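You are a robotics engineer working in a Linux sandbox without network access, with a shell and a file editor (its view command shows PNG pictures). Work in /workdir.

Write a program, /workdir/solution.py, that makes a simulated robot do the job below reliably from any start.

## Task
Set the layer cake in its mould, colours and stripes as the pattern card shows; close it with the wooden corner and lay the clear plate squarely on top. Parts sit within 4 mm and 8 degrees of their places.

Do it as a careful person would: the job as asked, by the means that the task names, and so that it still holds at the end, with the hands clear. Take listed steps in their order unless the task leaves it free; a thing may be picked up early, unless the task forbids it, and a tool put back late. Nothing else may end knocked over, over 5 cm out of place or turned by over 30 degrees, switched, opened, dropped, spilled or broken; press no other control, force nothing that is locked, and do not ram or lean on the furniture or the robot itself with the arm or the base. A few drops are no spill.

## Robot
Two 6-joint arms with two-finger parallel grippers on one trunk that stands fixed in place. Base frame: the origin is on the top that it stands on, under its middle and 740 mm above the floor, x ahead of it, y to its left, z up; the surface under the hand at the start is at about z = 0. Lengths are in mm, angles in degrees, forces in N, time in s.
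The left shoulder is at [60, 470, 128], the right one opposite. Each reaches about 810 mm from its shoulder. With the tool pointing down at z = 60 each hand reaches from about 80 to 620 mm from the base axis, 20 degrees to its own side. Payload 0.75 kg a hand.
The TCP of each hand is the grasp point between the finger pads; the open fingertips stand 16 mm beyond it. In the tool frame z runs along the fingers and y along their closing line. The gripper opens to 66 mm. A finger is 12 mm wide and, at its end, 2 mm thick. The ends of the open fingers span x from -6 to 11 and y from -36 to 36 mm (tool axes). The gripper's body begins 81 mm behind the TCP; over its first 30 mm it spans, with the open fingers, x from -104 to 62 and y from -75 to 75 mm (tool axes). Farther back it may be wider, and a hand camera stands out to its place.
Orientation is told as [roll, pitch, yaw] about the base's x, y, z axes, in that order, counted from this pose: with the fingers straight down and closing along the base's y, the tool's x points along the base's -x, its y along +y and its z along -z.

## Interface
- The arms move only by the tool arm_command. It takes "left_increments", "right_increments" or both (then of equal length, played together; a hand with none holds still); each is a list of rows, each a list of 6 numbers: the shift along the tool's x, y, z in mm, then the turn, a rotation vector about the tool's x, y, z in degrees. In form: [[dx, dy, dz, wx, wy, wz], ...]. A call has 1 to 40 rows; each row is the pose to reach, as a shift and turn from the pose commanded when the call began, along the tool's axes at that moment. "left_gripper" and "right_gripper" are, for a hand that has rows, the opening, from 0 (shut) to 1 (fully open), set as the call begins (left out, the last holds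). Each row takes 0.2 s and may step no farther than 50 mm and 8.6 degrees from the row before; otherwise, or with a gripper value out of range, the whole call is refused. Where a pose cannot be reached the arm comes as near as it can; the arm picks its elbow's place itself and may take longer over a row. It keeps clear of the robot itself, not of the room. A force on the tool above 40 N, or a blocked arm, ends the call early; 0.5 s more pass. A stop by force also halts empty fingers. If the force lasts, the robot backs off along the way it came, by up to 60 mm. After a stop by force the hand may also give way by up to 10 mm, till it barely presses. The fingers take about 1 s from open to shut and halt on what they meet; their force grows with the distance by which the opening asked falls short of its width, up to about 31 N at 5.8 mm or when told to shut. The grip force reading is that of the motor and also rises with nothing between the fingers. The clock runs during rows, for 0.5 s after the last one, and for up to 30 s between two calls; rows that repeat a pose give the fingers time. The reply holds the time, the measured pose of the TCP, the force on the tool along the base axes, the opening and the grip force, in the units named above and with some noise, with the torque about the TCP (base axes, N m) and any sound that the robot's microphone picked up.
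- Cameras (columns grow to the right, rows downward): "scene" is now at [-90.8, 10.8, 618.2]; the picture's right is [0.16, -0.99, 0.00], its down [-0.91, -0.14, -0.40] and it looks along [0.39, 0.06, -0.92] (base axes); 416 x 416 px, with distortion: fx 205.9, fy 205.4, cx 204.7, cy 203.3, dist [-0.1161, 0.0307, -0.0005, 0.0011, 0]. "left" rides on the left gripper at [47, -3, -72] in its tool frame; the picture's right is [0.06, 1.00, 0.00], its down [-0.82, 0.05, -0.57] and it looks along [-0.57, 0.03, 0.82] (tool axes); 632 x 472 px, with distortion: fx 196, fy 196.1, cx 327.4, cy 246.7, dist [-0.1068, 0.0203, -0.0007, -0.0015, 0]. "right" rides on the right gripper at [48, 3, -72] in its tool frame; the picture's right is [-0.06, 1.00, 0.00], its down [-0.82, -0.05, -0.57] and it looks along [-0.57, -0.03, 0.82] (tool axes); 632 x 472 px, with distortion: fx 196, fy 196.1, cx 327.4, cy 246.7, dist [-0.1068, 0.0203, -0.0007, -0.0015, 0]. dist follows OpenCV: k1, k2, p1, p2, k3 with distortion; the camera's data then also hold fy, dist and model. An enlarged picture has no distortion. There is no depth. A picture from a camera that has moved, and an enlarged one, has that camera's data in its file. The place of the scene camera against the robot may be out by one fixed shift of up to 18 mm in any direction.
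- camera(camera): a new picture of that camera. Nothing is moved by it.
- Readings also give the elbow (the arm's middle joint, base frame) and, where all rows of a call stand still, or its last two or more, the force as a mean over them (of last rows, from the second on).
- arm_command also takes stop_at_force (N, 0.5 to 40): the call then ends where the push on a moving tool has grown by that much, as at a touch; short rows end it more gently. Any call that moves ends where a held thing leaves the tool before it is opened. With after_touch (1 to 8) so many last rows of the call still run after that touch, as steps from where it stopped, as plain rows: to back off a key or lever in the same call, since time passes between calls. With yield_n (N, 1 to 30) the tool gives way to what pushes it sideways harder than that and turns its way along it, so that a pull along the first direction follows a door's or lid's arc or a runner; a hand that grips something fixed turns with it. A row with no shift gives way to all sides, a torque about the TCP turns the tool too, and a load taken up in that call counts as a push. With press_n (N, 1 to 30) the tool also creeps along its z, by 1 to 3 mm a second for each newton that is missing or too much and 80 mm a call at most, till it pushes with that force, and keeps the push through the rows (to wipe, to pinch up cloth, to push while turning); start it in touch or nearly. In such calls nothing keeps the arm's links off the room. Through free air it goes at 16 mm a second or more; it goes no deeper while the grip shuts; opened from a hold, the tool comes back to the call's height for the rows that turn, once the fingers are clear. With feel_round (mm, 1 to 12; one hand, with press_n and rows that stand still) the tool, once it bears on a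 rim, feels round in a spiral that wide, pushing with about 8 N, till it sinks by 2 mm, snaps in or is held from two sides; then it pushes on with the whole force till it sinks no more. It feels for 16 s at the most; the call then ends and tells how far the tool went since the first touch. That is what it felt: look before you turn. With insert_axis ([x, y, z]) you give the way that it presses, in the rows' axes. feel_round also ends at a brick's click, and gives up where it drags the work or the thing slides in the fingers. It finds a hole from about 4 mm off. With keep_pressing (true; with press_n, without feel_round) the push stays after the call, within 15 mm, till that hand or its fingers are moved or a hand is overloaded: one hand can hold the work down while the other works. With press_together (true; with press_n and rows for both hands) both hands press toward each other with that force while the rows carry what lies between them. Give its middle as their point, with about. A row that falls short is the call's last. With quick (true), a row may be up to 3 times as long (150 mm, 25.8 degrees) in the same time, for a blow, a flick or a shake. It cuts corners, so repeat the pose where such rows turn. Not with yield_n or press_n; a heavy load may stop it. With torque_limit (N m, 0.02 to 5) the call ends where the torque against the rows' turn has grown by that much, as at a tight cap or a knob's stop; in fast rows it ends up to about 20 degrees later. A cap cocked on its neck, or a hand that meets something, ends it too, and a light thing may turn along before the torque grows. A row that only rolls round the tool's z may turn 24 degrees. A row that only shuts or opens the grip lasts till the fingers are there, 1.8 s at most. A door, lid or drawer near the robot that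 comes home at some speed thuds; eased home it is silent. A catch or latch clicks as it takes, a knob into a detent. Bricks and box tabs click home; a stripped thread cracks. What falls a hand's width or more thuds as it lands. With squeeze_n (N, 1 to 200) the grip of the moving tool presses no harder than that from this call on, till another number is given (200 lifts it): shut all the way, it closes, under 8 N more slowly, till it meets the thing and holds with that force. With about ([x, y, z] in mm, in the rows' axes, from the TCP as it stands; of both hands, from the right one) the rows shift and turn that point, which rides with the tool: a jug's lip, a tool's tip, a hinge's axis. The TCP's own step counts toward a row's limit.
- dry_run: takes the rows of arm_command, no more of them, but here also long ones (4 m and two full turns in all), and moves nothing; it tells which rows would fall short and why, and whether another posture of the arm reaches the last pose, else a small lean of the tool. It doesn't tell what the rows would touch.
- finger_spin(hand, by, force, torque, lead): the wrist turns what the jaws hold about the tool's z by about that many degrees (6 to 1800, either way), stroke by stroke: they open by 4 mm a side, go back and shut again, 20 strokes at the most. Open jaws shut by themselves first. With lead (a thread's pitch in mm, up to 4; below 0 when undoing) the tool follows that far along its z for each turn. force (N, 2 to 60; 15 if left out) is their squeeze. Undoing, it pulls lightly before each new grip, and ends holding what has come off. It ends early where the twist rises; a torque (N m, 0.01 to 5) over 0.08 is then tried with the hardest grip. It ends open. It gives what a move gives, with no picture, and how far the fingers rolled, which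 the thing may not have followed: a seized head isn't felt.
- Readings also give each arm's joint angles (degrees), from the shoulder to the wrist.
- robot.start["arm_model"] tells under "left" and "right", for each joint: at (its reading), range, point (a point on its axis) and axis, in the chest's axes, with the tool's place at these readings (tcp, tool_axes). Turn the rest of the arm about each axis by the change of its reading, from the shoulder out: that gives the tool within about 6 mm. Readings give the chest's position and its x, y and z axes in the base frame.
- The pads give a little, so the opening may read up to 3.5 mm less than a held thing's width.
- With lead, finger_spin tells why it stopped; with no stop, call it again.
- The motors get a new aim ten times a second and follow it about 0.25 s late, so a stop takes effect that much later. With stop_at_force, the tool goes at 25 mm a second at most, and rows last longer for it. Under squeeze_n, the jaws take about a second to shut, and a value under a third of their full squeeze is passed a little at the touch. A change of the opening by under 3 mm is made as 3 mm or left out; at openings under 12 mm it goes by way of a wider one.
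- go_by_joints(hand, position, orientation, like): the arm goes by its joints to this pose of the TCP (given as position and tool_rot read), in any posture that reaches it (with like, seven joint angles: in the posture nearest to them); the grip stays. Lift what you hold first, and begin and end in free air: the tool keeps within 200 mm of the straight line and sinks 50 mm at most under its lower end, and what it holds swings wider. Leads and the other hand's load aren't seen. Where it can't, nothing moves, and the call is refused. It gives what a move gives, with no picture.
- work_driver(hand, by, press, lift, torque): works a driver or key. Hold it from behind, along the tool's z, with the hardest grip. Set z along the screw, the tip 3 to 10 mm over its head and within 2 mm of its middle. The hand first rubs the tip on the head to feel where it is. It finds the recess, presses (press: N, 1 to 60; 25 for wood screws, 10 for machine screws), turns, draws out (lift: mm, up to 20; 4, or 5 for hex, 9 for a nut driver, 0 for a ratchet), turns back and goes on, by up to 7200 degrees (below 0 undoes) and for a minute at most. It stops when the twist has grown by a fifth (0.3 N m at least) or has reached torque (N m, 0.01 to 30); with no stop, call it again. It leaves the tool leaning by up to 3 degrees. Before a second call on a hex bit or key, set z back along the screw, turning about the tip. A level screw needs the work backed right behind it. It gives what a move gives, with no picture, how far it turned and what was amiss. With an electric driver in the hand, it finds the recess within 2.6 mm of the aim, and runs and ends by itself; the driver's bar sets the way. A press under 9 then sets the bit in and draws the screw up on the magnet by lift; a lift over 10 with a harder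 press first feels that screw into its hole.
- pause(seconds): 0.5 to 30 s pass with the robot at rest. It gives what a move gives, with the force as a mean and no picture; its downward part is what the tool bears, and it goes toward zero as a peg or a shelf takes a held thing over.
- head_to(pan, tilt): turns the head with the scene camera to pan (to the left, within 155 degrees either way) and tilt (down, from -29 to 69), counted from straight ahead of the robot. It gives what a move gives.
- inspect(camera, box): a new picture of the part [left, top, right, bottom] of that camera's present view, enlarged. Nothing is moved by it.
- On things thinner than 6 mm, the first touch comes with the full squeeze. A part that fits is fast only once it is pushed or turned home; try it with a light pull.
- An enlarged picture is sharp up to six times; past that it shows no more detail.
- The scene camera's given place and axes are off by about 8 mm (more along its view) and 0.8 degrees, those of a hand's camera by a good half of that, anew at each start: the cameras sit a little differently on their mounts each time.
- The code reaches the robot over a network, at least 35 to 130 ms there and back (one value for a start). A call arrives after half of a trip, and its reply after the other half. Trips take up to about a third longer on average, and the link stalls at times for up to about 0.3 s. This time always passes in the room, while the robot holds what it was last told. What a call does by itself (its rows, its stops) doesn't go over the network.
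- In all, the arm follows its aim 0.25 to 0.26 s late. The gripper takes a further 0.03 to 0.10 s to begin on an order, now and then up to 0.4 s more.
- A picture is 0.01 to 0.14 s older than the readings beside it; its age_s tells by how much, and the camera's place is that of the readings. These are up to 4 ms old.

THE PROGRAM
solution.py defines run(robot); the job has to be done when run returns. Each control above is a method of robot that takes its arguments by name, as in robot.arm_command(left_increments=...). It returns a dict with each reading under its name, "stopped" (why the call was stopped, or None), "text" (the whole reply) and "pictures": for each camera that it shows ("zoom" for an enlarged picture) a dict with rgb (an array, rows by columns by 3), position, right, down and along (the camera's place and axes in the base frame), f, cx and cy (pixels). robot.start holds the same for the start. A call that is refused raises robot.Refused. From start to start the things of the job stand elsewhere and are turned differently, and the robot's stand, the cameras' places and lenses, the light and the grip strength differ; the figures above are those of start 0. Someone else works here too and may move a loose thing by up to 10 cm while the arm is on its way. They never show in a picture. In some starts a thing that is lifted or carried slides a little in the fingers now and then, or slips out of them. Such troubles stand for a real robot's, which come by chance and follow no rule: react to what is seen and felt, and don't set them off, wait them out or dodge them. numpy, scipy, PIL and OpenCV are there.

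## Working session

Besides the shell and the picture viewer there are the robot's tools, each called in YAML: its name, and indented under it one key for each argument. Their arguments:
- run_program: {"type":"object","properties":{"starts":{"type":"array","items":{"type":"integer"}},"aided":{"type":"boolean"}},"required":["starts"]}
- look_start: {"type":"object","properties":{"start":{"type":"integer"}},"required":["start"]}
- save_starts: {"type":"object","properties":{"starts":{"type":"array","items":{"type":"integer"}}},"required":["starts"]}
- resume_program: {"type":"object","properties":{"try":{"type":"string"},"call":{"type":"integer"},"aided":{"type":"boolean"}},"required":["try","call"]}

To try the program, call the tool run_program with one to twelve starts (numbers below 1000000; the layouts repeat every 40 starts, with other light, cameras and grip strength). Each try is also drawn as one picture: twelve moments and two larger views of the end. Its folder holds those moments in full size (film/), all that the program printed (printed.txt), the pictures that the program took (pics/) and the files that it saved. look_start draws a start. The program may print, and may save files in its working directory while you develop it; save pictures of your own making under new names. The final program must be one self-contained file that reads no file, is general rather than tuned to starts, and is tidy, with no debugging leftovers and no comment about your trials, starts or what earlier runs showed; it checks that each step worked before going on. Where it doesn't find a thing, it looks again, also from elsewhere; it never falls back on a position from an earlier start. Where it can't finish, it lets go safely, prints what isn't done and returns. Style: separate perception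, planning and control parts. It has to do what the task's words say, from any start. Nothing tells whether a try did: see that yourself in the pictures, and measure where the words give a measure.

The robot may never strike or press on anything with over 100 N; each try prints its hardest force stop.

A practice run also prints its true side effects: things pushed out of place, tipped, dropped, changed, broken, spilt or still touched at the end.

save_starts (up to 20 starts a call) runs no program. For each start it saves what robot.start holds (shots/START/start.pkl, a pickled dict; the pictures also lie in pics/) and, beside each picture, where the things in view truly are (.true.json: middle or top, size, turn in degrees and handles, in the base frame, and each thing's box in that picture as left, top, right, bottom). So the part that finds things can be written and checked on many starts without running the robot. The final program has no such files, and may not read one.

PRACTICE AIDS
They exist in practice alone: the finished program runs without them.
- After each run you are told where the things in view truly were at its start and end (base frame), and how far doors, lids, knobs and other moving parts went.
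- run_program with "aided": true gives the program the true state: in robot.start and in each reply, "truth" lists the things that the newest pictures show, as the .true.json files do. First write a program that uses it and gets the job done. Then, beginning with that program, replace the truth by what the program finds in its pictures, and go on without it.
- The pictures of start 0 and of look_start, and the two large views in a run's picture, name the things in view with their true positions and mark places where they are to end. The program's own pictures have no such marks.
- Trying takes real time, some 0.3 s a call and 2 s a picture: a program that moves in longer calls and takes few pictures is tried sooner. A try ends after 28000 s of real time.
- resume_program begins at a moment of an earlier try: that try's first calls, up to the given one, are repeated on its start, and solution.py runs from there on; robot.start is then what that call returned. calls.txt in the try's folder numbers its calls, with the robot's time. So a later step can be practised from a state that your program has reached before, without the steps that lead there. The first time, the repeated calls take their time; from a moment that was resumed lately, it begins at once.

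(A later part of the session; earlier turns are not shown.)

```bash
cd /workdir; cat src/10_geometry.py src/20_things.py src/30_fit.py
```

```text
import copy
from collections import namedtuple
from itertools import product

import numpy as np
import cv2
from scipy.linalg import block_diag
from scipy.ndimage import gaussian_filter1d
from scipy.optimize import linear_sum_assignment
from scipy.spatial import ConvexHull
from scipy.spatial.transform import Rotation

# ----------------------------------------------------------------------------------------------
# Geometry: poses are 4 x 4 matrices, lengths are in mm, angles in degrees
# ----------------------------------------------------------------------------------------------

RAD = np.pi / 180
DOWN = np.diag([-1.0, 1.0, -1.0, 1.0])


def shift(x=0.0, y=0.0, z=0.0):
    pose = np.eye(4)
    pose[:3, 3] = x, y, z
    return pose


def turn(x=0.0, y=0.0, z=0.0):
    pose = np.eye(4)
    pose[:3, :3] = Rotation.from_rotvec([x, y, z], degrees=True).as_matrix()
    return pose


def flat(x, y, z, yaw):
    return shift(x, y, z) @ turn(z=yaw)


def raised(pose, height):
    return shift(z=height) @ pose


def inv(pose):
    return np.linalg.inv(pose)


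def apply(pose, points):
    return np.asarray(points, float) @ pose[:3, :3].T + pose[:3, 3]


def nudged(pose, step):
    """The pose shifted by step[:3] and turned about its own origin by step[3:], in outer axes."""
    out = turn(*step[3:]) @ pose
    out[:3, 3] = pose[:3, 3] + step[:3]
    return out


def step_between(a, b):
    """The step with nudged(a, step) == b."""
    spin = Rotation.from_matrix(b[:3, :3] @ a[:3, :3].T).as_rotvec(degrees=True)
    return np.r_[b[:3, 3] - a[:3, 3], spin]


def yaw_of(pose):
    return np.degrees(np.arctan2(pose[1, 0] - pose[0, 1], pose[0, 0] + pose[1, 1]))


def lean_of(pose):
    return np.degrees(np.arccos(min(1.0, abs(pose[2, 2]))))


def wrap(angle, period=360.0):
    return (angle + period / 2) % period - period / 2


def norm(vector):
    return float(np.linalg.norm(vector))


def skew(vector):
    x, y, z = vector
    return np.array([[0.0, -z, y], [z, 0.0, -x], [-y, x, 0.0]])


def lever(arm):
    """Turns a step about one point into the same step about the point that lies arm from it."""
    matrix = np.eye(6)
    matrix[:3, 3:] = -skew(arm) * RAD
    return matrix


class Trouble(Exception):
    """A step didn't work; the message tells how."""


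class Chain:
    """The kinematics of an arm, from the model that the robot gives."""

    def __init__(self, model, chest):
        self.turning = [k for k, (low, high) in enumerate(model["range"]) if high > low]
        self.rest, self.limits, points, axes = (np.array(model[key], float)[self.turning]
                                                for key in ("at", "range", "point", "axis"))
        self.points = points + chest
        self.axes = axes / np.linalg.norm(axes, axis=1, keepdims=True)
        self.skews = np.array([skew(axis) for axis in self.axes])
        self.tool = shift(*np.add(model["tcp"], chest))
        self.tool[:3, :3] = Rotation.from_matrix(np.array(model["tool_axes"]).T).as_matrix()
        self.length = norm(self.points[2] - self.points[1]) + norm(self.points[4] - self.points[2])
        self.wrist_length = norm(self.tool[:3, 3] - self.points[4])

    def forward(self, joints):
        """The tool's pose, and its step for a degree of each joint."""
        angles = ((joints - self.rest) * RAD)[:, None, None]
        spins = np.eye(3) + np.sin(angles) * self.skews + (1 - np.cos(angles)) * self.skews @ self.skews
        pose, axes, points = np.eye(4), np.empty((6, 3)), np.empty((6, 3))
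        for k, (spin, point) in enumerate(zip(spins, self.points)):
            axes[k], points[k] = pose[:3, :3] @ self.axes[k], pose[:3, :3] @ point + pose[:3, 3]
            pose[:3, 3] = points[k] - pose[:3, :3] @ spin @ point
            pose[:3, :3] = pose[:3, :3] @ spin
        pose = pose @ self.tool
        return pose, np.vstack([np.cross(axes, pose[:3, 3] - points).T * RAD, axes.T])

    def solve(self, pose, seed=None):
        """The joint angles for a pose of the tool, or None."""
        joints = np.array(self.rest if seed is None else seed)
        for _ in range(25):
            now, jacobian = self.forward(joints)
            miss = step_between(now, pose)
            if np.abs(miss).max() < 0.002:
                return wrap(joints)
            change = np.linalg.solve(jacobian.T @ jacobian + 1e-4 * np.eye(6), jacobian.T @ miss)
            change[:5] /= max(1.0, np.abs(change[:5]).max() / 20)
            joints = joints + change
        return None

    def room(self, joints):
        """How many degrees the joints are clear of their limits."""
        return float(min((joints - self.limits[:, 0]).min(), (self.limits[:, 1] - joints).min()))

    def radius(self, pose):
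        """The tool's level distance from the shoulder."""
        return norm((pose[:3, 3] - self.points[1])[:2])

# ----------------------------------------------------------------------------------------------
# The things of the job. The mould's axes: x toward its back wall, y toward its left wall.
# ----------------------------------------------------------------------------------------------

BLOCK, BLOCK_HEIGHT = 27.0, 40.0
STRIPE_FROM, STRIPE_TO = 3.24, 7.02     # the cream layers, from a block's middle
PITCH = 27.6                            # from block to block in the cake
TRAY_TOP = 7.0
SLAB_HALF, SLAB_FOOT, FLOOR = 89.7, 4.5, 26.0
WALL_INSIDE, WALL_OUTSIDE, WALL_END, WALL_TOP = 56.2, 71.9, 73.4, 52.0
LEG_LENGTH, LEG_WIDTH, LEG_HEIGHT = 111.0, 17.9, 26.0
HOLES = np.array([(88.3, -LEG_WIDTH / 2, 0), (-LEG_WIDTH / 2, 88.3, 0)])  # from the wooden corner's inner angle
HOLE_RADIUS = 3.7
CORNER_SEAT = shift(-55.6, -55.6, FLOOR)  # the wooden corner's pose in the closed mould
PIN_RADIUS, PIN_TOP = 3.0, 47.0
PLATE_HALF, PLATE_THICKNESS = 56.5, 4.0
PLATE_SEAT = shift(z=FLOOR + BLOCK_HEIGHT)
KNOB_RADIUS, KNOB_TOP = 9.0, 29.0
OPENING = 66.0
CARRY_HEIGHT = 86.0                     # of the underside of what is carried
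CELLS = list(product(range(4), repeat=2))  # (row from the back, column from the left)

TABLE, WHITE, STEEL, BLACK = (74, 122, 119), (195, 195, 190), (150, 150, 148), (38, 40, 40)
WOOD, CREAM = (196, 155, 95), (220, 205, 152)
CAKE = {"red": (168, 56, 53), "orange": (203, 117, 47), "green": (75, 135, 52), "purple": (92, 62, 135)}

# ----------------------------------------------------------------------------------------------
# Perception, part 1: shapes, and fitting their edges to a picture
# ----------------------------------------------------------------------------------------------

class Solid:
    """A convex piece of a thing. Its paint is a colour, or a function of points on it."""

    def __init__(self, corners, paint):
        self.corners = np.array(corners, float)
        self.planes = np.unique(ConvexHull(self.corners).equations.round(5), axis=0)
        self.paint = paint


def box_corners(low, high):
    return [(x, y, z) for x in (low[0], high[0]) for y in (low[1], high[1]) for z in (low[2], high[2])]


def outline(ring, bottom, top):
    """The edges of an upright prism."""
    edges = []
    for a, b in zip(ring, ring[1:] + ring[:1]):
        edges += [((*a, top), (*b, top)), ((*a, bottom), (*b, bottom)), ((*a, bottom), (*a, top))]
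    return edges


def square(half_x, half_y):
    return [(-half_x, -half_y), (half_x, -half_y), (half_x, half_y), (-half_x, half_y)]


def circle(radius, count, middle=(0.0, 0.0)):
    angles = np.arange(count) * 2 * np.pi / count
    return [(middle[0] + radius * np.cos(angle), middle[1] + radius * np.sin(angle)) for angle in angles]


class Body:
    """A rigid thing: its solids, the edges to be looked for, and its pose as far as it is known."""

    def __init__(self, name, pose, solids, edges=(), colour=None):
        self.name = name
        self.pose = pose
        self.colour = colour
        self.solids = solids
        self.edges = np.array(edges, float).reshape(-1, 2, 3)
        self.match = self.seen = 0.0
        self.doubt = None
        self.is_known = True

    @property
    def place(self):
        return self.pose[:3, 3]

    def corners(self):
        return apply(self.pose, np.vstack([solid.corners for solid in self.solids]))

    @property
    def middle(self):
        return self.corners().mean(0)

    @property
    def level(self):
        return self.corners()[:, 2].min()

    def width(self, way):
        """How thick its thinnest solid is along a way given in its own axes."""
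        return min(np.ptp(solid.corners @ way) for solid in self.solids)

    def distance(self, points):
        """How near the nearest of the points comes, at the least."""
        local = apply(inv(self.pose), points)
        return min((local @ solid.planes[:, :3].T + solid.planes[:, 3]).max(1).min() for solid in self.solids)


def share_met(bodies):
    """The share of all their expected edges that the latest fit has found."""
    return sum(body.seen * body.match for body in bodies) / max(30.0, sum(body.seen for body in bodies))


def camera_pose(picture):
    pose = shift(*picture["position"])
    axes = np.array([picture["right"], picture["down"], picture["along"]]).T
    pose[:3, :3] = Rotation.from_matrix(axes).as_matrix()
    return pose


def opponent(rgb):
    """Colour as (half the brightness, red against green, yellow against blue)."""
    return np.asarray(rgb, np.float32) @ np.float32([[0.17, 0.7, 0.35], [0.17, -0.7, 0.35], [0.17, 0, -0.7]])


class View:
    """A picture without distortion; read is where its camera is said to be, pose where it is."""

    def __init__(self, picture, gain=1.0):
        self.rgb = picture["rgb"].astype(np.float32) * np.float32(gain)
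        self.colour = opponent(self.rgb)
        self.size = np.array(self.rgb.shape[1::-1])
        self.f = picture["f"]
        self.centre = np.array([picture["cx"], picture["cy"]])
        self.read = camera_pose(picture)
        self.pose = self.read.copy()
        self.doubt = self.held = None
        self.riders = {}

    def carry(self, body):
        """Notes a body that rides with the camera and may hide others."""
        self.riders[body] = inv(self.pose) @ body.pose

    def carried(self):
        for body, relative in self.riders.items():
            body.pose = self.pose @ relative
        return list(self.riders)

    def around(self, points, margin):
        """The part of the view that holds the points and a margin of so many pixels."""
        pixels = self.project(points)
        left, top = np.clip(pixels.min(0) - margin, 0, self.size - 8).astype(int)
        right, bottom = np.clip(pixels.max(0) + margin, (left + 8, top + 8), self.size).astype(int)
        part = copy.copy(self)
        part.window = np.s_[top:bottom, left:right]
        part.rgb, part.colour = self.rgb[part.window], self.colour[part.window]
        part.size, part.centre = np.array([right - left, bottom - top]), self.centre - (left, top)
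        return part

    def shrunk(self, factor):
        """The view's geometry with fewer pixels."""
        small = copy.copy(self)
        small.size = (self.size * factor).round().astype(int)
        small.f, small.centre = self.f * factor, (self.centre + 0.5) * factor - 0.5
        small.rgb = small.colour = np.empty((*small.size[::-1], 0))
        return small

    def scale(self, point):
        """Pixels to a millimetre at that point."""
        return self.f / apply(inv(self.pose), point)[2]

    def project(self, points):
        local = apply(inv(self.pose), points)
        return local[..., :2] / np.maximum(local[..., 2:], 1e-3) * self.f + self.centre

    def rays(self, pixels):
        pixels = np.asarray(pixels, float)
        local = np.concatenate([(pixels - self.centre) / self.f, np.ones_like(pixels[..., :1])], -1)
        return local @ self.pose[:3, :3].T

    def on_level(self, pixels, z):
        rays = self.rays(pixels)
        return self.pose[:3, 3] + rays * (z - self.pose[2, 3]) / rays[..., 2:]

    def inside(self, pixels, margin=0.0):
        return ((pixels >= margin) & (pixels <= self.size - 1 - margin)).all(-1)

    def pick(self, image, pixels):
        """Values of an image at pixels given as rows by columns by 2."""
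        return cv2.remap(image, pixels.astype(np.float32), None, cv2.INTER_LINEAR, borderMode=cv2.BORDER_REPLICATE)


def render(view, bodies, pixels):
    """What each pixel should show: depth, colour and the number of the body (-1: the table)."""
    rays = view.rays(pixels)
    depth = np.full(len(rays), np.inf)
    colour = np.tile(np.array(TABLE, float), (len(rays), 1))
    owner = np.full(len(rays), -1)
    for number, body in enumerate(bodies):
        origin = apply(inv(body.pose), view.pose[:3, 3])
        for solid in body.solids:
            outer = view.project(apply(body.pose, solid.corners))
            near = np.flatnonzero(((pixels >= outer.min(0)) & (pixels <= outer.max(0))).all(1))
            if not near.size:
                continue
            local = rays[near] @ body.pose[:3, :3]
            slope = local @ solid.planes[:, :3].T
            slope[slope == 0] = 1e-12
            reach = -(solid.planes[:, :3] @ origin + solid.planes[:, 3]) / slope
            entering = np.where(slope < 0, reach, -np.inf)
            first = entering.max(1)
            hit = (first > 0) & (first < np.where(slope > 0, reach, np.inf).min(1)) & (first < depth[near])
            upward = solid.planes[entering[hit].argmax(1), :3] @ body.pose[2, :3]
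            paint = solid.paint(origin + local[hit] * first[hit, None]) if callable(solid.paint) else solid.paint
            depth[near[hit]] = first[hit]
            colour[near[hit]] = np.asarray(paint) * (0.62 + 0.38 * upward[:, None])
            owner[near[hit]] = number
    return depth, colour, owner


class Marks:
    """Points on the visible edges of bodies, each with the change of colour expected across it."""

    def __init__(self, view, bodies, others=(), spacing=6.0):
        owner, local, along = [], [], []
        for number, body in enumerate(bodies):
            ends = view.project(apply(body.pose, body.edges))
            for (a, b), length in zip(body.edges, np.linalg.norm(ends[:, 1] - ends[:, 0], axis=1)):
                count = int(np.clip(length / spacing, 1, 60))
                local.append(a + np.outer((np.arange(count) + 0.5) / count, b - a))
                along.append(np.tile((b - a) / norm(b - a), (count, 1)))
                owner += [number] * count
        self.bodies = bodies
        self.owner, self.local, self.along = np.array(owner), np.vstack(local), np.vstack(along)
        self.change = np.zeros_like(self.local)
        self.keep(view.inside(self.locate(view)[1], 4))
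        points, pixels, normals = self.locate(view)
        across = np.array([-3.0, -1.0, 1.0, 3.0])
        probes = (pixels[:, None] + across[:, None] * normals[:, None]).reshape(-1, 2)
        everything = [*bodies, *others, *view.carried()]
        depth, colour, owner = render(view, everything, probes)
        depth, colour, owner = depth.reshape(-1, 4), opponent(colour).reshape(-1, 4, 3), owner.reshape(-1, 4)
        own_depth = apply(inv(view.pose), points)[:, 2]
        slack = 0.4 + 2.5 * own_depth / view.f
        in_front = depth[:, 1:3] < (own_depth - slack)[:, None]
        mine = owner[:, 1:3] == self.owner[:, None]
        hidden = in_front.all(1) | (in_front & ~mine).any(1) | ~mine.any(1)
        clean = np.abs(colour[:, [0, 3]] - colour[:, [1, 2]]).max((1, 2)) < 6
        self.change = colour[:, 2] - colour[:, 1]
        self.keep(~hidden & clean & (np.linalg.norm(self.change, axis=1) > 12))

    def keep(self, chosen):
        self.owner, self.local = self.owner[chosen], self.local[chosen]
        self.along, self.change = self.along[chosen], self.change[chosen]

    def locate(self, view):
        """The marks in space and in the picture, and the picture's normals to their edges."""
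        poses = np.array([body.pose for body in self.bodies])[self.owner]
        points = np.einsum("nij,nj->ni", poses[:, :3, :3], self.local) + poses[:, :3, 3]
        pixels = view.project(points)
        tangent = view.project(points + 0.05 * np.einsum("nij,nj->ni", poses[:, :3, :3], self.along)) - pixels
        tangent /= np.linalg.norm(tangent, axis=1, keepdims=True) + 1e-12
        return points, pixels, tangent[:, ::-1] * [-1, 1]

    def measure(self, view, reach):
        """Where the picture has each edge, within reach pixels, and how clearly (0 to 1)."""
        _, pixels, normals = self.locate(view)
        offsets = np.arange(-reach - 4, reach + 4.1, 0.5)
        line = pixels[:, None] + offsets[:, None] * normals[:, None]
        tangent = (normals[:, ::-1] * [1, -1])[:, None]
        profile = sum(view.pick(view.colour, line + k * tangent) for k in (-1.5, 0, 1.5)) / 3
        contrast = np.linalg.norm(self.change, axis=1)
        signal = np.einsum("nsc,nc->ns", profile, self.change / contrast[:, None])
        slope = gaussian_filter1d(signal, 2.0, axis=1, order=1) * 7 / contrast[:, None]
        peaks = (slope >= np.roll(slope, 1, 1)) & (slope > np.roll(slope, -1, 1)) & (np.abs(offsets) <= reach)
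        worth = np.minimum(slope, 0.9) * (1 - 0.5 * (offsets / reach) ** 2) * peaks
        best = np.clip(worth.argmax(1), 1, len(offsets) - 2)
        rows = np.arange(len(best))
        before, top, after = slope[rows, best - 1], slope[rows, best], slope[rows, best + 1]
        offset = offsets[best] + 0.25 * (before - after) / np.minimum(before - 2 * top + after, -1e-6)
        clear = (worth[rows, best] > 0) * np.clip((top - 0.15) / 0.3, 0, 1) * np.minimum(contrast / 40, 1)
        return pixels + np.clip(offset, -reach, reach)[:, None] * normals, normals, clear


def fit(view, play, camera_play=0.0, others=(), reaches=(8, 5, 3, 2.5)):
    """Moves the camera and the bodies, the keys of play, so that their edges meet the picture's.

    Each play is the doubt of a pose beforehand: three shifts and three turns, zero where fixed,
    or a matrix with such a step in each column. Each body's match becomes the share of its
    expected edges that were found, and each doubt the covariance of that pose afterwards.
    """
    bodies = list(play)
    doubt = block_diag(*[steps if np.ndim(steps) == 2 else np.eye(6) * steps for steps in [camera_play, *play.values()]])
    starts = [thing.pose.copy() for thing in [view, *bodies]]
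    state = np.zeros(len(doubt))
    for body in bodies:
        body.match, body.seen = 0.0, 0
    for reach in reaches:
        marks = Marks(view, bodies, others)
        if len(marks.owner) < 6:
            return
        found, normals, clear = marks.measure(view, reach)
        rows = np.arange(len(found))
        for scale in (reach / 2, reach / 3, reach / 4):
            points, pixels, _ = marks.locate(view)
            miss = ((found - pixels) * normals).sum(1)
            local = apply(inv(view.pose), points)
            pull = np.c_[normals, -(normals * local[:, :2]).sum(1) / local[:, 2]] * view.f / local[:, 2:]
            pull = pull @ view.pose[:3, :3].T
            pivots = np.array([body.place for body in bodies])[marks.owner]
            jacobian = np.zeros((len(rows), len(bodies) + 1, 6))
            jacobian[:, 0] = -np.c_[pull, np.cross(points - view.pose[:3, 3], pull) * RAD]
            jacobian[rows, marks.owner + 1] = np.c_[pull, np.cross(points - pivots, pull) * RAD]
            jacobian = jacobian.reshape(len(rows), -1) @ doubt
            weight = clear / (1 + (miss / scale) ** 2) ** 2
            information = jacobian.T @ (jacobian * weight[:, None]) + np.eye(len(doubt))
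            state += np.linalg.solve(information, jacobian.T @ (weight * miss) - state)
            for thing, start, step in zip([view, *bodies], starts, (doubt @ state).reshape(-1, 6)):
                thing.pose = nudged(start, step)
    for thing, steps in zip([view, *bodies], doubt.reshape(-1, 6, len(doubt))):
        thing.doubt = steps @ np.linalg.solve(information, steps.T)
    met = (np.abs(((found - marks.locate(view)[1]) * normals).sum(1)) < 1.2) & (clear > 0.1)
    boldness = np.minimum(np.linalg.norm(marks.change, axis=1) / 45, 1) ** 2
    for number, body in enumerate(bodies):
        body.seen = float(boldness[marks.owner == number].sum())
        body.match = float((met * boldness)[marks.owner == number].sum() / max(body.seen, 1))


def fit_best(view, body, starts, play, others, enough=0.85):
    """Fits a body from each of the starting poses, till one does well enough, and keeps the best."""
    first = float(np.clip(3 * view.scale(body.middle), 5, 12))
    results = []
    for start in starts:
        body.pose = start
        fit(view, {body: play}, others=others, reaches=(first, 0.7 * first, 4, 2.5, 2.5))
        results.append((body.match * min(1.0, body.seen / 25), body.pose))
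        if results[-1][0] > enough:
            break
    body.match, body.pose = max(results, key=lambda result: result[0])
    return body.match


def fit_jointly(views, body, play, others):
    """Fits a body to several views, each of which may be out a little; tells how well it meets them."""
    for reaches in ((8, 5), (5, 3), (3, 2.5)):
        body.doubt, probes = play @ play.T, []
        for view in views:
            fit(copy.copy(view), {body: np.linalg.cholesky(body.doubt)}, (0.4, 0.4, 0.4, 0, 0, 0), others, reaches)
            probes.append(copy.copy(body))
    body.match = share_met(probes)
    return body.match


def search(view, bodies, span, yaws=(0.0,), others=(), cells=12):
    """The level motion of the bodies, all together, that best lays their edges on the picture's.

    It tries shifts of up to span and the given turns, and returns (score from 0 to 1, motion).
    """
    marks = Marks(view, bodies, others)
    if len(marks.owner) < 6:
        return 0.0, np.eye(4)
    marks.keep(np.linspace(0, len(marks.owner) - 1, min(len(marks.owner), 220)).astype(int))
    points, _, normals = marks.locate(view)
    middle = points.mean(0)
    pitch = span / cells
    blur = max(1.0, 0.7 * pitch * view.scale(middle))
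    view = view.around(points, 2 * span * view.scale(middle) + 30)
    smooth = cv2.GaussianBlur(view.colour, (0, 0), blur)
    grid = np.mgrid[-cells:cells + 1, -cells:cells + 1, 0:1].reshape(3, -1).T * pitch
    change = marks.change / (marks.change ** 2).sum(1, keepdims=True)
    best = (-1.0, None)
    for yaw in yaws:
        spin = shift(*middle) @ turn(z=yaw) @ shift(*-middle)
        pixels = view.project(apply(spin, points)[None] + grid[:, None])
        rise = view.pick(smooth, pixels + blur * normals) - view.pick(smooth, pixels - blur * normals)
        score = (np.clip((rise * change).sum(2) / 0.45, -0.5, 1) * view.inside(pixels)).mean(1)
        if score.max() > best[0]:
            best = float(score.max()), shift(*grid[score.argmax()]) @ spin
    return best


def align(view, bodies, others, spans):
    """Moves the camera, by up to each span in turn, till the bodies lie on the picture; tells how well they do.

    One edge may pass for another, and a slant for a shift, so it tries from several poses.
    """
    believed, fixed = view.pose, dict.fromkeys(bodies, 0.0)
    middle = np.mean([body.middle for body in bodies], axis=0)
    best = (0.0, believed)
    for span in spans:
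        view.pose = believed
        yaws = (0,) if span < 10 else (-6, -3, 0, 3, 6)
        shifted = inv(search(view, bodies, span, yaws, others, cells=int(2 + span / 2.4))[1]) @ believed
        reaches = (8, 5) if span < 10 else (16, 11, 8, 5)
        slants = [turn(*slant) for slant in circle(0.5 + span / 12, 4)]
        asides = [shift(*aside) for aside in circle(min(span / 2, 14), 4)]
        for change, play in [(turn(), 0.3), (turn(), 2.0), *product(asides, [0.3]), *product(slants, [1.0])]:
            view.pose = shift(*middle) @ change @ shift(*-middle) @ shifted
            fit(view, fixed, (6, 6, 6, play, play, 2), others, reaches)
            fit(view, fixed, (6, 6, 6, 2, 2, 2), others, (5, 3, 2.5))
            if norm(apply(believed @ inv(view.pose), middle) - middle) < 4 + 1.3 * span:
                best = max(best, (share_met(bodies), view.pose), key=lambda entry: entry[0])
            if best[0] > 0.8:
                break
        if best[0] > 0.8:
            break
    view.pose = best[1]
    return best[0]
```

```bash
cd /workdir; cat src/40_models.py src/50_survey.py
```

```text
def block_body(pose, colour, stretch=(1, 1, 1)):
    """A block stands on its origin; its stripes run along its x. A grip changes its shape by stretch."""
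    half = BLOCK / 2

    def paint(points):
        across = np.abs(points[:, 1:2]) / stretch[1]
        return np.where((across > STRIPE_FROM) & (across < STRIPE_TO), CREAM, CAKE[colour])

    def stretched(points):
        return (np.array(points) - (0, 0, BLOCK_HEIGHT / 2)) * stretch + (0, 0, BLOCK_HEIGHT / 2)

    edges = outline(square(half, half), 0, BLOCK_HEIGHT)
    for y in (-STRIPE_TO, -STRIPE_FROM, STRIPE_FROM, STRIPE_TO):
        path = [(-half, y, 0), (-half, y, BLOCK_HEIGHT), (half, y, BLOCK_HEIGHT), (half, y, 0)]
        edges += zip(path, path[1:])
    corners = box_corners((-half, -half, 0), (half, half, BLOCK_HEIGHT))
    return Body(colour + " block", pose, [Solid(stretched(corners), paint)], stretched(edges), colour)


def as_gripped(thing, hold, gap):
    """How a thing looks that lies in the fingers as hold tells: cake is squashed between them."""
    if not thing.colour:
        return thing
    squash = min(1.0, (gap + 0.55) / BLOCK)
    return block_body(thing.pose, thing.colour, np.where(np.abs(hold[1, :3]) > 0.7, squash, 1.0))


def mould_body(pose):
    inner, outer, end = WALL_INSIDE, WALL_OUTSIDE, -WALL_END
    solids = [Solid(box_corners((-SLAB_HALF, -SLAB_HALF, SLAB_FOOT), (SLAB_HALF, SLAB_HALF, FLOOR)), WHITE),
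              Solid(box_corners((inner, end, FLOOR), (outer, outer, WALL_TOP)), WOOD),
              Solid(box_corners((end, inner, FLOOR), (outer, outer, WALL_TOP)), WOOD)]
    for pin in apply(CORNER_SEAT, HOLES):
        solids.append(Solid([(*point, z) for point in circle(PIN_RADIUS, 8, pin) for z in (FLOOR, PIN_TOP)], STEEL))
    ring = [(inner, inner), (inner, end), (outer, end), (outer, outer), (end, outer), (end, inner)]
    edges = outline(ring, FLOOR, WALL_TOP) + outline(square(SLAB_HALF, SLAB_HALF), SLAB_FOOT, FLOOR - 0.3)
    return Body("mould", pose, solids, edges)


def corner_body(pose):
    """The wooden corner has its origin at the foot of its inner angle and its legs along x and y."""
    out, end = -LEG_WIDTH, LEG_LENGTH

    def paint(points):
        in_hole = np.linalg.norm(points[:, None, :2] - HOLES[:, :2], axis=2).min(1, keepdims=True) < HOLE_RADIUS
        return np.where(in_hole, 0.35, 1.0) * WOOD

    solids = [Solid(box_corners((out, out, 0), (end, 0, LEG_HEIGHT)), paint),
              Solid(box_corners((out, out, 0), (0, end, LEG_HEIGHT)), paint)]
    edges = outline([(0, 0), (end, 0), (end, out), (out, out), (out, end), (0, end)], 0, LEG_HEIGHT)
    for hole in HOLES:
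        edges += outline(circle(HOLE_RADIUS, 20, hole), 0, LEG_HEIGHT)[::3]
    return Body("wooden corner", pose, solids, edges)


def fingers_body(pose, gap):
    """The fingers have the tool's axes and their origin midway between their tips."""
    solids, edges = [], []
    for side in (-1, 1):
        def point(near, outer, back):
            x = 5 + 0.2 * back if near else -5 - 0.367 * back
            return x, side * (gap / 2 + (1.65 + 0.435 * back if outer else 0.1 * back)), -back

        solids.append(Solid([point(n, o, b) for n in (0, 1) for o in (0, 1) for b in (0, 60)], BLACK))
        knuckle = [(x, side * (gap / 2 + y), z) for x, z in ((-30, -50), (14, -50), (25, -58), (25, -80), (-30, -80))
                   for y in (6, 23)]
        solids.append(Solid(knuckle, BLACK))
        edges += [(point(1, 1, 0), point(1, 1, 25)), (point(1, 0, 0), point(0, 0, 0)),
                  (point(0, 0, 0), point(0, 0, 30)), (point(1, 0, 0), point(1, 1, 0))]
    return Body("fingers", pose, solids, edges)


def plate_body(pose):
    """The clear plate shows little but its knob; the origin is in the middle of its underside."""
    ring = circle(KNOB_RADIUS, 24)
    corners = [(*point, z) for point in ring for z in (PLATE_THICKNESS, KNOB_TOP)]
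    return Body("plate", pose, [Solid(corners, BLACK)], outline(ring, PLATE_THICKNESS, KNOB_TOP))


def trays_under(blocks):
    """The pieces of white tray on which some of the blocks stand."""
    piece = Solid(box_corners((-60, -60, 0), (60, 60, TRAY_TOP - 0.5)), WHITE)
    return [Body("tray", shift(*block.middle[:2], 0), [piece]) for block in blocks
            if block.colour and abs(block.level - TRAY_TOP) < 3.5]


# ----------------------------------------------------------------------------------------------
# Perception, part 2: finding the things in a picture
# ----------------------------------------------------------------------------------------------

def stitched(tiles):
    """One picture out of enlarged parts of the same view."""
    f = min(tile["f"] for tile in tiles)
    centres = np.array([(tile["cx"], tile["cy"]) for tile in tiles])
    scales = np.array([[f / tile["f"]] for tile in tiles])
    low = (-centres * scales).min(0)
    size = (((np.array(tiles[0]["rgb"].shape[1::-1]) - 1 - centres) * scales).max(0) - low).astype(int)
    total = np.zeros((size[1], size[0], 4), np.float32)
    for tile, centre, scale in zip(tiles, centres, scales[:, 0]):
        layers = np.dstack([tile["rgb"], np.ones(tile["rgb"].shape[:2])]).astype(np.float32)
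        total += cv2.warpAffine(layers, np.c_[np.eye(2) * scale, -centre * scale - low], tuple(size))
    return dict(tiles[0], rgb=total[..., :3] / np.maximum(total[..., 3:], 1e-3), f=f, cx=-low[0], cy=-low[1])


def white_gain(rgb):
    """The gains that give the brightest pale parts of a picture the colour WHITE."""
    smooth = cv2.blur(rgb.astype(np.float32), (5, 5)).reshape(-1, 3)
    pale = smooth.min(1)
    return np.array(WHITE) / np.median(smooth[pale >= np.percentile(pale, 96)], axis=0)


def nearest_colours(view, colours):
    """For each named colour, the pixels that are nearest to one of its shades, whatever their brightness."""
    smooth = cv2.GaussianBlur(view.rgb, (0, 0), 0.7) + 1
    hue = smooth / smooth.sum(2, keepdims=True)
    distances = [np.min([((hue - np.float32(rgb) / sum(rgb)) ** 2).sum(2) for rgb in shades], axis=0)
                 for shades in colours.values()]
    nearest, brightness = np.argmin(distances, axis=0), smooth.max(2)
    masks = {name: (nearest == number) & (brightness > 25) for number, name in enumerate(colours)}
    return dict(masks, black=brightness < 62)


def colour_masks(view):
    colours = dict(CAKE, wood=WOOD, cream=CREAM, table=TABLE, white=WHITE)
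    return nearest_colours(view, {name: [rgb] for name, rgb in colours.items()})


def cake_masks(view):
    """As colour_masks, but a pixel that is more cake than cream counts as cake."""
    colours = {name: [rgb, 0.75 * np.array(rgb) + 0.25 * np.array(CREAM)] for name, rgb in CAKE.items()}
    return nearest_colours(view, dict(colours, wood=[WOOD], cream=[CREAM], table=[TABLE], white=[WHITE]))


def blobs(mask, close=1, erode=1):
    """The pixels of each patch of a mask, the largest first, with gaps closed and threads removed."""
    mask = cv2.morphologyEx(mask.astype(np.uint8), cv2.MORPH_CLOSE, np.ones((close, close)))
    mask = cv2.morphologyEx(mask, cv2.MORPH_OPEN, np.ones((erode, erode)))
    _, labels, stats, _ = cv2.connectedComponentsWithStats(mask)
    patches = []
    for label in 1 + np.argsort(-stats[1:, 4]):
        left, top, width, height, area = stats[label]
        if area >= 40:
            patches.append(np.argwhere(labels[top:top + height, left:left + width] == label)[:, ::-1] + (left, top))
    return patches


def patch_size(view, patch, level):
    """The middle of a patch on a level, and the side in mm of a square as large."""
    middle = view.on_level(patch.mean(0), level)
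    return middle, np.sqrt(len(patch)) / view.scale(middle)


def fit_alone(view, body, others=()):
    """Fits a thing that lies flat, in a view whose distance from it is a little uncertain."""
    level = body.place[2]
    fit(view, {body: (5, 5, 6, 0, 0, 5)}, others=others, reaches=(4, 3, 2.5))
    body.pose[:3, 3] = view.on_level(view.project(body.place), level)
    return body


def votes_from(view, mask, bodies, colour=None):
    """1 on the mask and -1 beside it, but 0 on the bodies, unless the mask's colour can't be theirs."""
    votes = np.where(mask, 1, -1).astype(np.float32)
    for body in bodies:
        covered = np.zeros(mask.shape, np.uint8)
        for solid in body.solids:
            hull = cv2.convexHull(view.project(apply(body.pose, solid.corners)).round().astype(np.int32))
            cv2.fillConvexPoly(covered, hull, 1)
            cv2.polylines(covered, [hull], True, 1, 2)
        if colour and body.colour != colour:
            covered &= ~mask
        votes[covered > 0] = 0
    return votes


def stamp(ballots, block, grid):
    """Shifts a block by that step of the grid at which its coloured layers agree best with the votes.

    Each ballot is a view and its votes. It tells how well they agree, from -1 to 1.
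    """
    total, middle = np.zeros(grid.shape[:2]), block.middle
    for view, votes in ballots:
        part = view.around(block.corners(), 4)
        pixels = np.mgrid[:part.size[1], :part.size[0]][::-1].reshape(2, -1).T
        _, colour, owner = (layer.reshape(*part.size[::-1], -1) for layer in render(part, [block], pixels))
        covered = owner[..., 0] == 0
        coloured = covered & (np.abs(colour / colour.sum(2, keepdims=True) - np.divide(CREAM, sum(CREAM))).max(2) > 0.01)
        plain = cv2.dilate(covered.astype(np.uint8), np.ones((7, 7))).astype(bool) & ~coloured
        weights = (coloured / max(coloured.sum(), 1) - plain / max(plain.sum(), 1)).astype(np.float32)
        offsets = view.project(middle + grid) - view.project(middle)
        wider = view.around(block.corners(), 5 + np.abs(offsets).max())
        scores = cv2.matchTemplate(votes[wider.window], weights, cv2.TM_CCORR)
        scores /= np.maximum(cv2.matchTemplate(np.abs(votes[wider.window]), np.abs(weights), cv2.TM_CCORR), 1.3)
        total += view.pick(scores, offsets + wider.centre - part.centre) / len(ballots)
    block.pose = shift(*grid.reshape(-1, 3)[total.argmax()]) @ block.pose
    return float(total.max())


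def steps_within(span, height, pitch):
    """A grid of steps, as rows by columns by 3."""
    level, upward = np.arange(-span, span + 0.1, pitch), np.arange(-height, height + 0.1, pitch)
    return np.stack(np.meshgrid(level, level, upward), -1).reshape(len(level), -1, 3)


def stamp_all(ballots, block, poses, grid):
    """The poses to which stamping leads from those given, each with its score, the best first."""
    results = []
    for block.pose in poses:
        results.append((stamp(ballots, block, grid), block.pose))
    return sorted(results, key=lambda result: -result[0])


def tumbled_poses(middle):
    """A block's poses about its middle, in steps of about 15 degrees."""
    tilts = [turn(x=tilt) @ turn(z=spin) for tilt in range(0, 91, 15)
             for spin in np.linspace(0, 180, max(1, round(12 * np.sin(tilt * RAD))), endpoint=False)]
    return [shift(*middle) @ turn(z=yaw) @ tilt @ shift(z=-BLOCK_HEIGHT / 2) for tilt in tilts for yaw in range(0, 360, 15)]


def levelled(pose):
    """A block's pose turned about its middle till it lies on a face."""
    axis = pose[:3, np.abs(pose[2, :3]).argmax()]
    spin = Rotation.align_vectors([(0, 0, np.sign(axis[2]))], [axis])[0].as_rotvec(degrees=True)
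    return nudged(pose @ shift(z=BLOCK_HEIGHT / 2), np.r_[0, 0, 0, spin]) @ shift(z=-BLOCK_HEIGHT / 2)


def make_out_block(views, block, others):
    """Measures how a block lies of which only the rough place is known; tells whether the views show it."""
    ballots = []
    for view in views:
        factor = min(1.0, 0.8 / view.scale(block.middle))
        votes = votes_from(view, cake_masks(view)[block.colour], others + view.carried(), block.colour)
        ballots.append((view.shrunk(factor), cv2.resize(votes, None, fx=factor, fy=factor, interpolation=cv2.INTER_AREA)))
    poses = tumbled_poses(block.middle)
    for grid, count in ((steps_within(36, 36, 4), 80), (steps_within(8, 8, 2), 8)):
        poses = [pose for _, pose in stamp_all(ballots, block, poses, grid)[:count]]
    others, results = others + trays_under(others), []
    for pose, is_level in product(poses, (True, False)):
        block.pose, slant = (levelled(pose), 0.3) if is_level else (pose, 6)
        match = fit_jointly(views, block, lever(block.place - block.middle) * (3, 3, 3, slant, slant, 6), others)
        score = stamp(ballots, block, steps_within(0, 0, 1))
        results.append((match + score / 2 + is_level / 20, match, score, block.pose))
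    _, block.match, score, block.pose = max(results, key=lambda result: result[0])
    return block.match > 0.6 and score > 0.55


def follow(view, bodies):
    """The level motion that the bodies have made all together, or None if they aren't to be seen."""
    pose = view.pose
    for span, yaws in ((10, (0,)), (110, np.arange(-30, 31, 3))):
        view.pose = inv(search(view, bodies, span, yaws, cells=int(3 + span / 3))[1]) @ pose
        fit(view, dict.fromkeys(bodies, 0.0), (6, 6, 2, 0, 0, 3))
        motion, view.pose = pose @ inv(view.pose), pose
        if share_met(bodies) > 0.55:
            return shift(z=-motion[2, 3]) @ motion
    return None


def is_in_place(view, thing, things):
    """Whether one of the things is still about where it was, or too well hidden to tell."""
    probe = copy.copy(thing)
    fit(view, {probe: (2, 2, 0, 0, 0, 2)}, others=[other for other in things if other is not thing], reaches=(4, 3, 2.5))
    return probe.match > 0.55 or probe.seen < 10


def read_card(masks):
    """The pattern as rows from the back, of cells from the left: (colour, stripes run left to right)."""
    patches = blobs(np.any([masks[name] for name in [*CAKE, "cream"]], axis=0), close=5, erode=15)
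    if not patches or len(patches[0]) < 8000:
        return None
    patch = patches[0]
    corners = [patch[(patch @ way).argmax()] for way in ((-1, -1), (1, -1), (1, 1), (-1, 1))]
    warp = cv2.getPerspectiveTransform(np.float32(corners), np.float32([(0, 0), (160, 0), (160, 160), (0, 160)]))
    upright = {name: cv2.warpPerspective(masks[name].astype(np.float32), warp, (160, 160)) for name in CAKE}
    pattern = []
    for top in range(0, 160, 40):
        pattern.append([])
        for left in range(0, 160, 40):
            cells = {name: image[top + 6:top + 34, left + 6:left + 34] for name, image in upright.items()}
            colour = max(cells, key=lambda name: cells[name].mean())
            across, along = cells[colour].mean(1).std(), cells[colour].mean(0).std()
            if cells[colour].mean() < 0.3 or max(across, along) < 2 * min(across, along):
                return None
            pattern[-1].append((colour, bool(across > along)))
    return pattern


def find_angle(view, masks, make, chord, level, clear_of=None):
    """A thing whose wood is L-shaped; midway between the ends of the L, its own x and y are chord."""
    found = []
    for patch in blobs(masks["wood"], erode=5):
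        points = view.on_level(patch, level)[:, :2]
        along = points @ np.linalg.eigh(np.cov(points.T))[1][:, 1]
        first, last = points[along.argmin()], points[along.argmax()]
        middle = (first + last) / 2
        if not 150 < norm(last - first) < 250 or clear_of and norm(middle - clear_of.place[:2]) < 40:
            continue
        heading = np.degrees(np.arctan2(*(last - first)[::-1])) + 45
        guesses = [make(flat(*middle, 0, heading + half) @ shift(-chord, -chord)) for half in (0, 180)]
        for guess in guesses:
            guess.pose = search(view, [guess], 16, np.arange(-12, 13, 2), cells=8)[1] @ guess.pose
            found.append(fit_alone(view, guess))
    return max((body for body in found if body.match > 0.7), key=lambda body: body.match, default=None)


def find_mould(view, masks):
    return find_angle(view, masks, mould_body, (WALL_OUTSIDE - WALL_END) / 2, WALL_TOP - 10)


def find_corner(view, masks, mould):
    return find_angle(view, masks, corner_body, (LEG_LENGTH - LEG_WIDTH) / 2, LEG_HEIGHT - 10, mould)


def find_fallen_corner(view, masks, scene):
    """The wooden corner where it lies askew, on the mould or against it."""
    others = [thing for thing in scene.things() if thing is not scene.corner]
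    part = view.around([scene.mould.place], 260 * view.scale(scene.mould.place))
    guesses = []
    for level, yaw in product((FLOOR, FLOOR + BLOCK_HEIGHT), range(0, 360, 90)):
        guess = corner_body(scene.mould.pose @ turn(z=yaw) @ shift(-60, -60, level))
        score, motion = search(part, [guess], 130, np.arange(-45, 45, 5), cells=32)
        guesses.append((score, motion @ guess.pose))
    corner = corner_body(max(guesses, key=lambda entry: entry[0])[1])
    pivot = shift(30, 30, LEG_HEIGHT)
    starts = [corner.pose @ pivot @ turn(*tilt) @ inv(pivot) for tilt in [(0, 0), *circle(12, 8), *circle(24, 8)]]
    if scene.corner:
        starts.insert(0, scene.corner.pose)
    return corner if fit_best(view, corner, starts, (8, 8, 15, 8, 8, 6), others) > 0.65 else None


def plate_turn(view, plate, others):
    """By how much the plate's pose has to turn to lie on the pale square round its knob, and how clear that is."""
    reach = int(1.5 * PLATE_HALF) + 6
    grid = np.mgrid[-reach:reach + 1, -reach:reach + 1].T
    pixels = view.project(apply(plate.pose, np.dstack([grid, np.full(grid.shape[:2], PLATE_THICKNESS)])))
    rgb = view.pick(cv2.GaussianBlur(view.rgb, (0, 0), 0.8), pixels) + 1
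    pale = cv2.GaussianBlur(rgb.min(2) / rgb.max(2), (0, 0), 0.8)
    behind = render(view, [*others, *view.carried()], pixels.reshape(-1, 2))[1].reshape(rgb.shape).astype(np.float32)
    even = cv2.morphologyEx(behind, cv2.MORPH_GRADIENT, np.ones((7, 7))).max(2) < 5
    usable = (even & (behind.min(2) < 0.8 * behind.max(2)) & (rgb.max(2) > 60) & view.inside(pixels, 3)).astype(np.float32)
    yaws = np.arange(-45, 45, 0.5)
    way = np.exp(1j * RAD * (yaws[:, None, None] + np.arange(0, 360, 90)[:, None]))
    along = 1j * np.arange(-48, 49, 2)

    def sample(image, out):
        points = (way * (out + along)).reshape(len(yaws), -1)
        return view.pick(image, np.dstack([points.real, points.imag]) + reach).reshape(len(yaws), 4, -1)

    sides = [(np.clip((sample(pale, out - 1.5) - sample(pale, out + 1.5)) / 0.06, -1, 1) * sample(usable, out)).mean(2)
             for out in PLATE_HALF + np.arange(-3, 3.1, 0.5)]
    scores = np.max(sides, axis=0).mean(1)
    return yaws[scores.argmax()], scores.max() - np.median(scores)


def square_up(view, plate, others):
    """Turns the plate's pose to lie on its rim; tells whether that could be made out."""
    yaw, clarity = plate_turn(view, plate, others)
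    if clarity > 0.2:
        plate.pose = plate.pose @ turn(z=yaw)
    return clarity > 0.2


def find_plate(view, masks, scene):
    """The plate on the table, or on the cake."""
    found, others = [], [thing for thing in scene.things() if thing is not scene.plate]
    for patch in blobs(masks["black"], erode=3):
        over_cake = apply(inv(scene.mould.pose), view.on_level(patch.mean(0), PLATE_SEAT[2, 3] + 16))
        level = PLATE_SEAT[2, 3] if np.abs(over_cake[:2]).max() < WALL_INSIDE else 0.0
        middle, size = patch_size(view, patch, level + 16)
        if 13 < size < 27 and scene.has_room_at(middle):
            plate = fit_alone(view, plate_body(shift(*middle[:2], level)), others)
            if plate.match > 0.6 and square_up(view, plate, others):
                found.append(plate)
    return max(found, key=lambda plate: plate.match, default=None)


def level_under(view, masks, scene, pixel):
    """The height of what a block seen at that pixel rests on: the cake, the mould, a tray or the table."""
    on_cake, on_floor = (view.on_level(pixel, level + BLOCK / 2) for level in (FLOOR + BLOCK_HEIGHT, FLOOR))
    if any(block.distance([on_cake - (0, 0, BLOCK)]) < 2 for block in scene.cake.values()):
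        return FLOOR + BLOCK_HEIGHT
    if np.abs(apply(inv(scene.mould.pose), on_floor)[:2]).max() < SLAB_HALF:
        return FLOOR
    around = view.around([view.on_level(pixel, TRAY_TOP)], 30 * view.scale(on_floor))
    white, table = (masks[name][around.window].sum() for name in ("white", "table"))
    return TRAY_TOP if white > 0.7 * table else 0.0


def find_blocks(view, scene, colour, count):
    """Up to so many blocks that the scene doesn't know of. A patch that shows several gives them up one by one.

    A block that doesn't plainly stand on a tray isn't known: it lies about there, but not just so.
    """
    masks, blocks, doubtful = cake_masks(view), [], []
    known = scene.things() + view.carried()
    votes = votes_from(view, masks[colour], known, colour)
    patches = blobs(votes > 0, close=7, erode=7)
    while patches:
        patch = patches.pop()
        level = level_under(view, masks, scene, patch.mean(0))
        middle, size = patch_size(view, patch, level + BLOCK_HEIGHT / 2)
        if not 14 < size < 90 or not scene.has_room_at(middle):
            continue
        block, poses = block_body(np.eye(4), colour), [flat(*middle[:2], level, yaw) for yaw in range(0, 180, 10)]
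        score, block.pose = stamp_all([(view, votes)], block, poses, steps_within(max(16, 1.5 * size - 45), 0, 1))[0]
        fit_alone(view, block, trays_under([block]) + known + blocks)
        block.is_known = score > 0.6 and block.match > 0.75 and level == TRAY_TOP
        if block.is_known:
            blocks.append(block)
            votes = votes_from(view, masks[colour], known + blocks, colour)
            rest = np.zeros(votes.shape, bool)
            rest[patch[:, 1], patch[:, 0]] = True
            patches += blobs(votes_from(view, rest, [block]) > 0, erode=7)
        else:
            block.pose = shift(*middle[:2], level)
            doubtful.append((min(size, 35) + 20 * score, block))
    return (blocks + [block for _, block in sorted(doubtful, key=lambda entry: -entry[0])])[:count]


def find_backdrop(view, masks):
    """Points along the foot of the cards and the wall behind the job."""
    patch = blobs(masks["white"], erode=9)[0]
    lowest = np.zeros(view.size[0])
    np.maximum.at(lowest, patch[:, 0], patch[:, 1])
    columns = np.flatnonzero(lowest)[::8]
    return view.on_level(np.c_[columns, lowest[columns]], 0.0)
```

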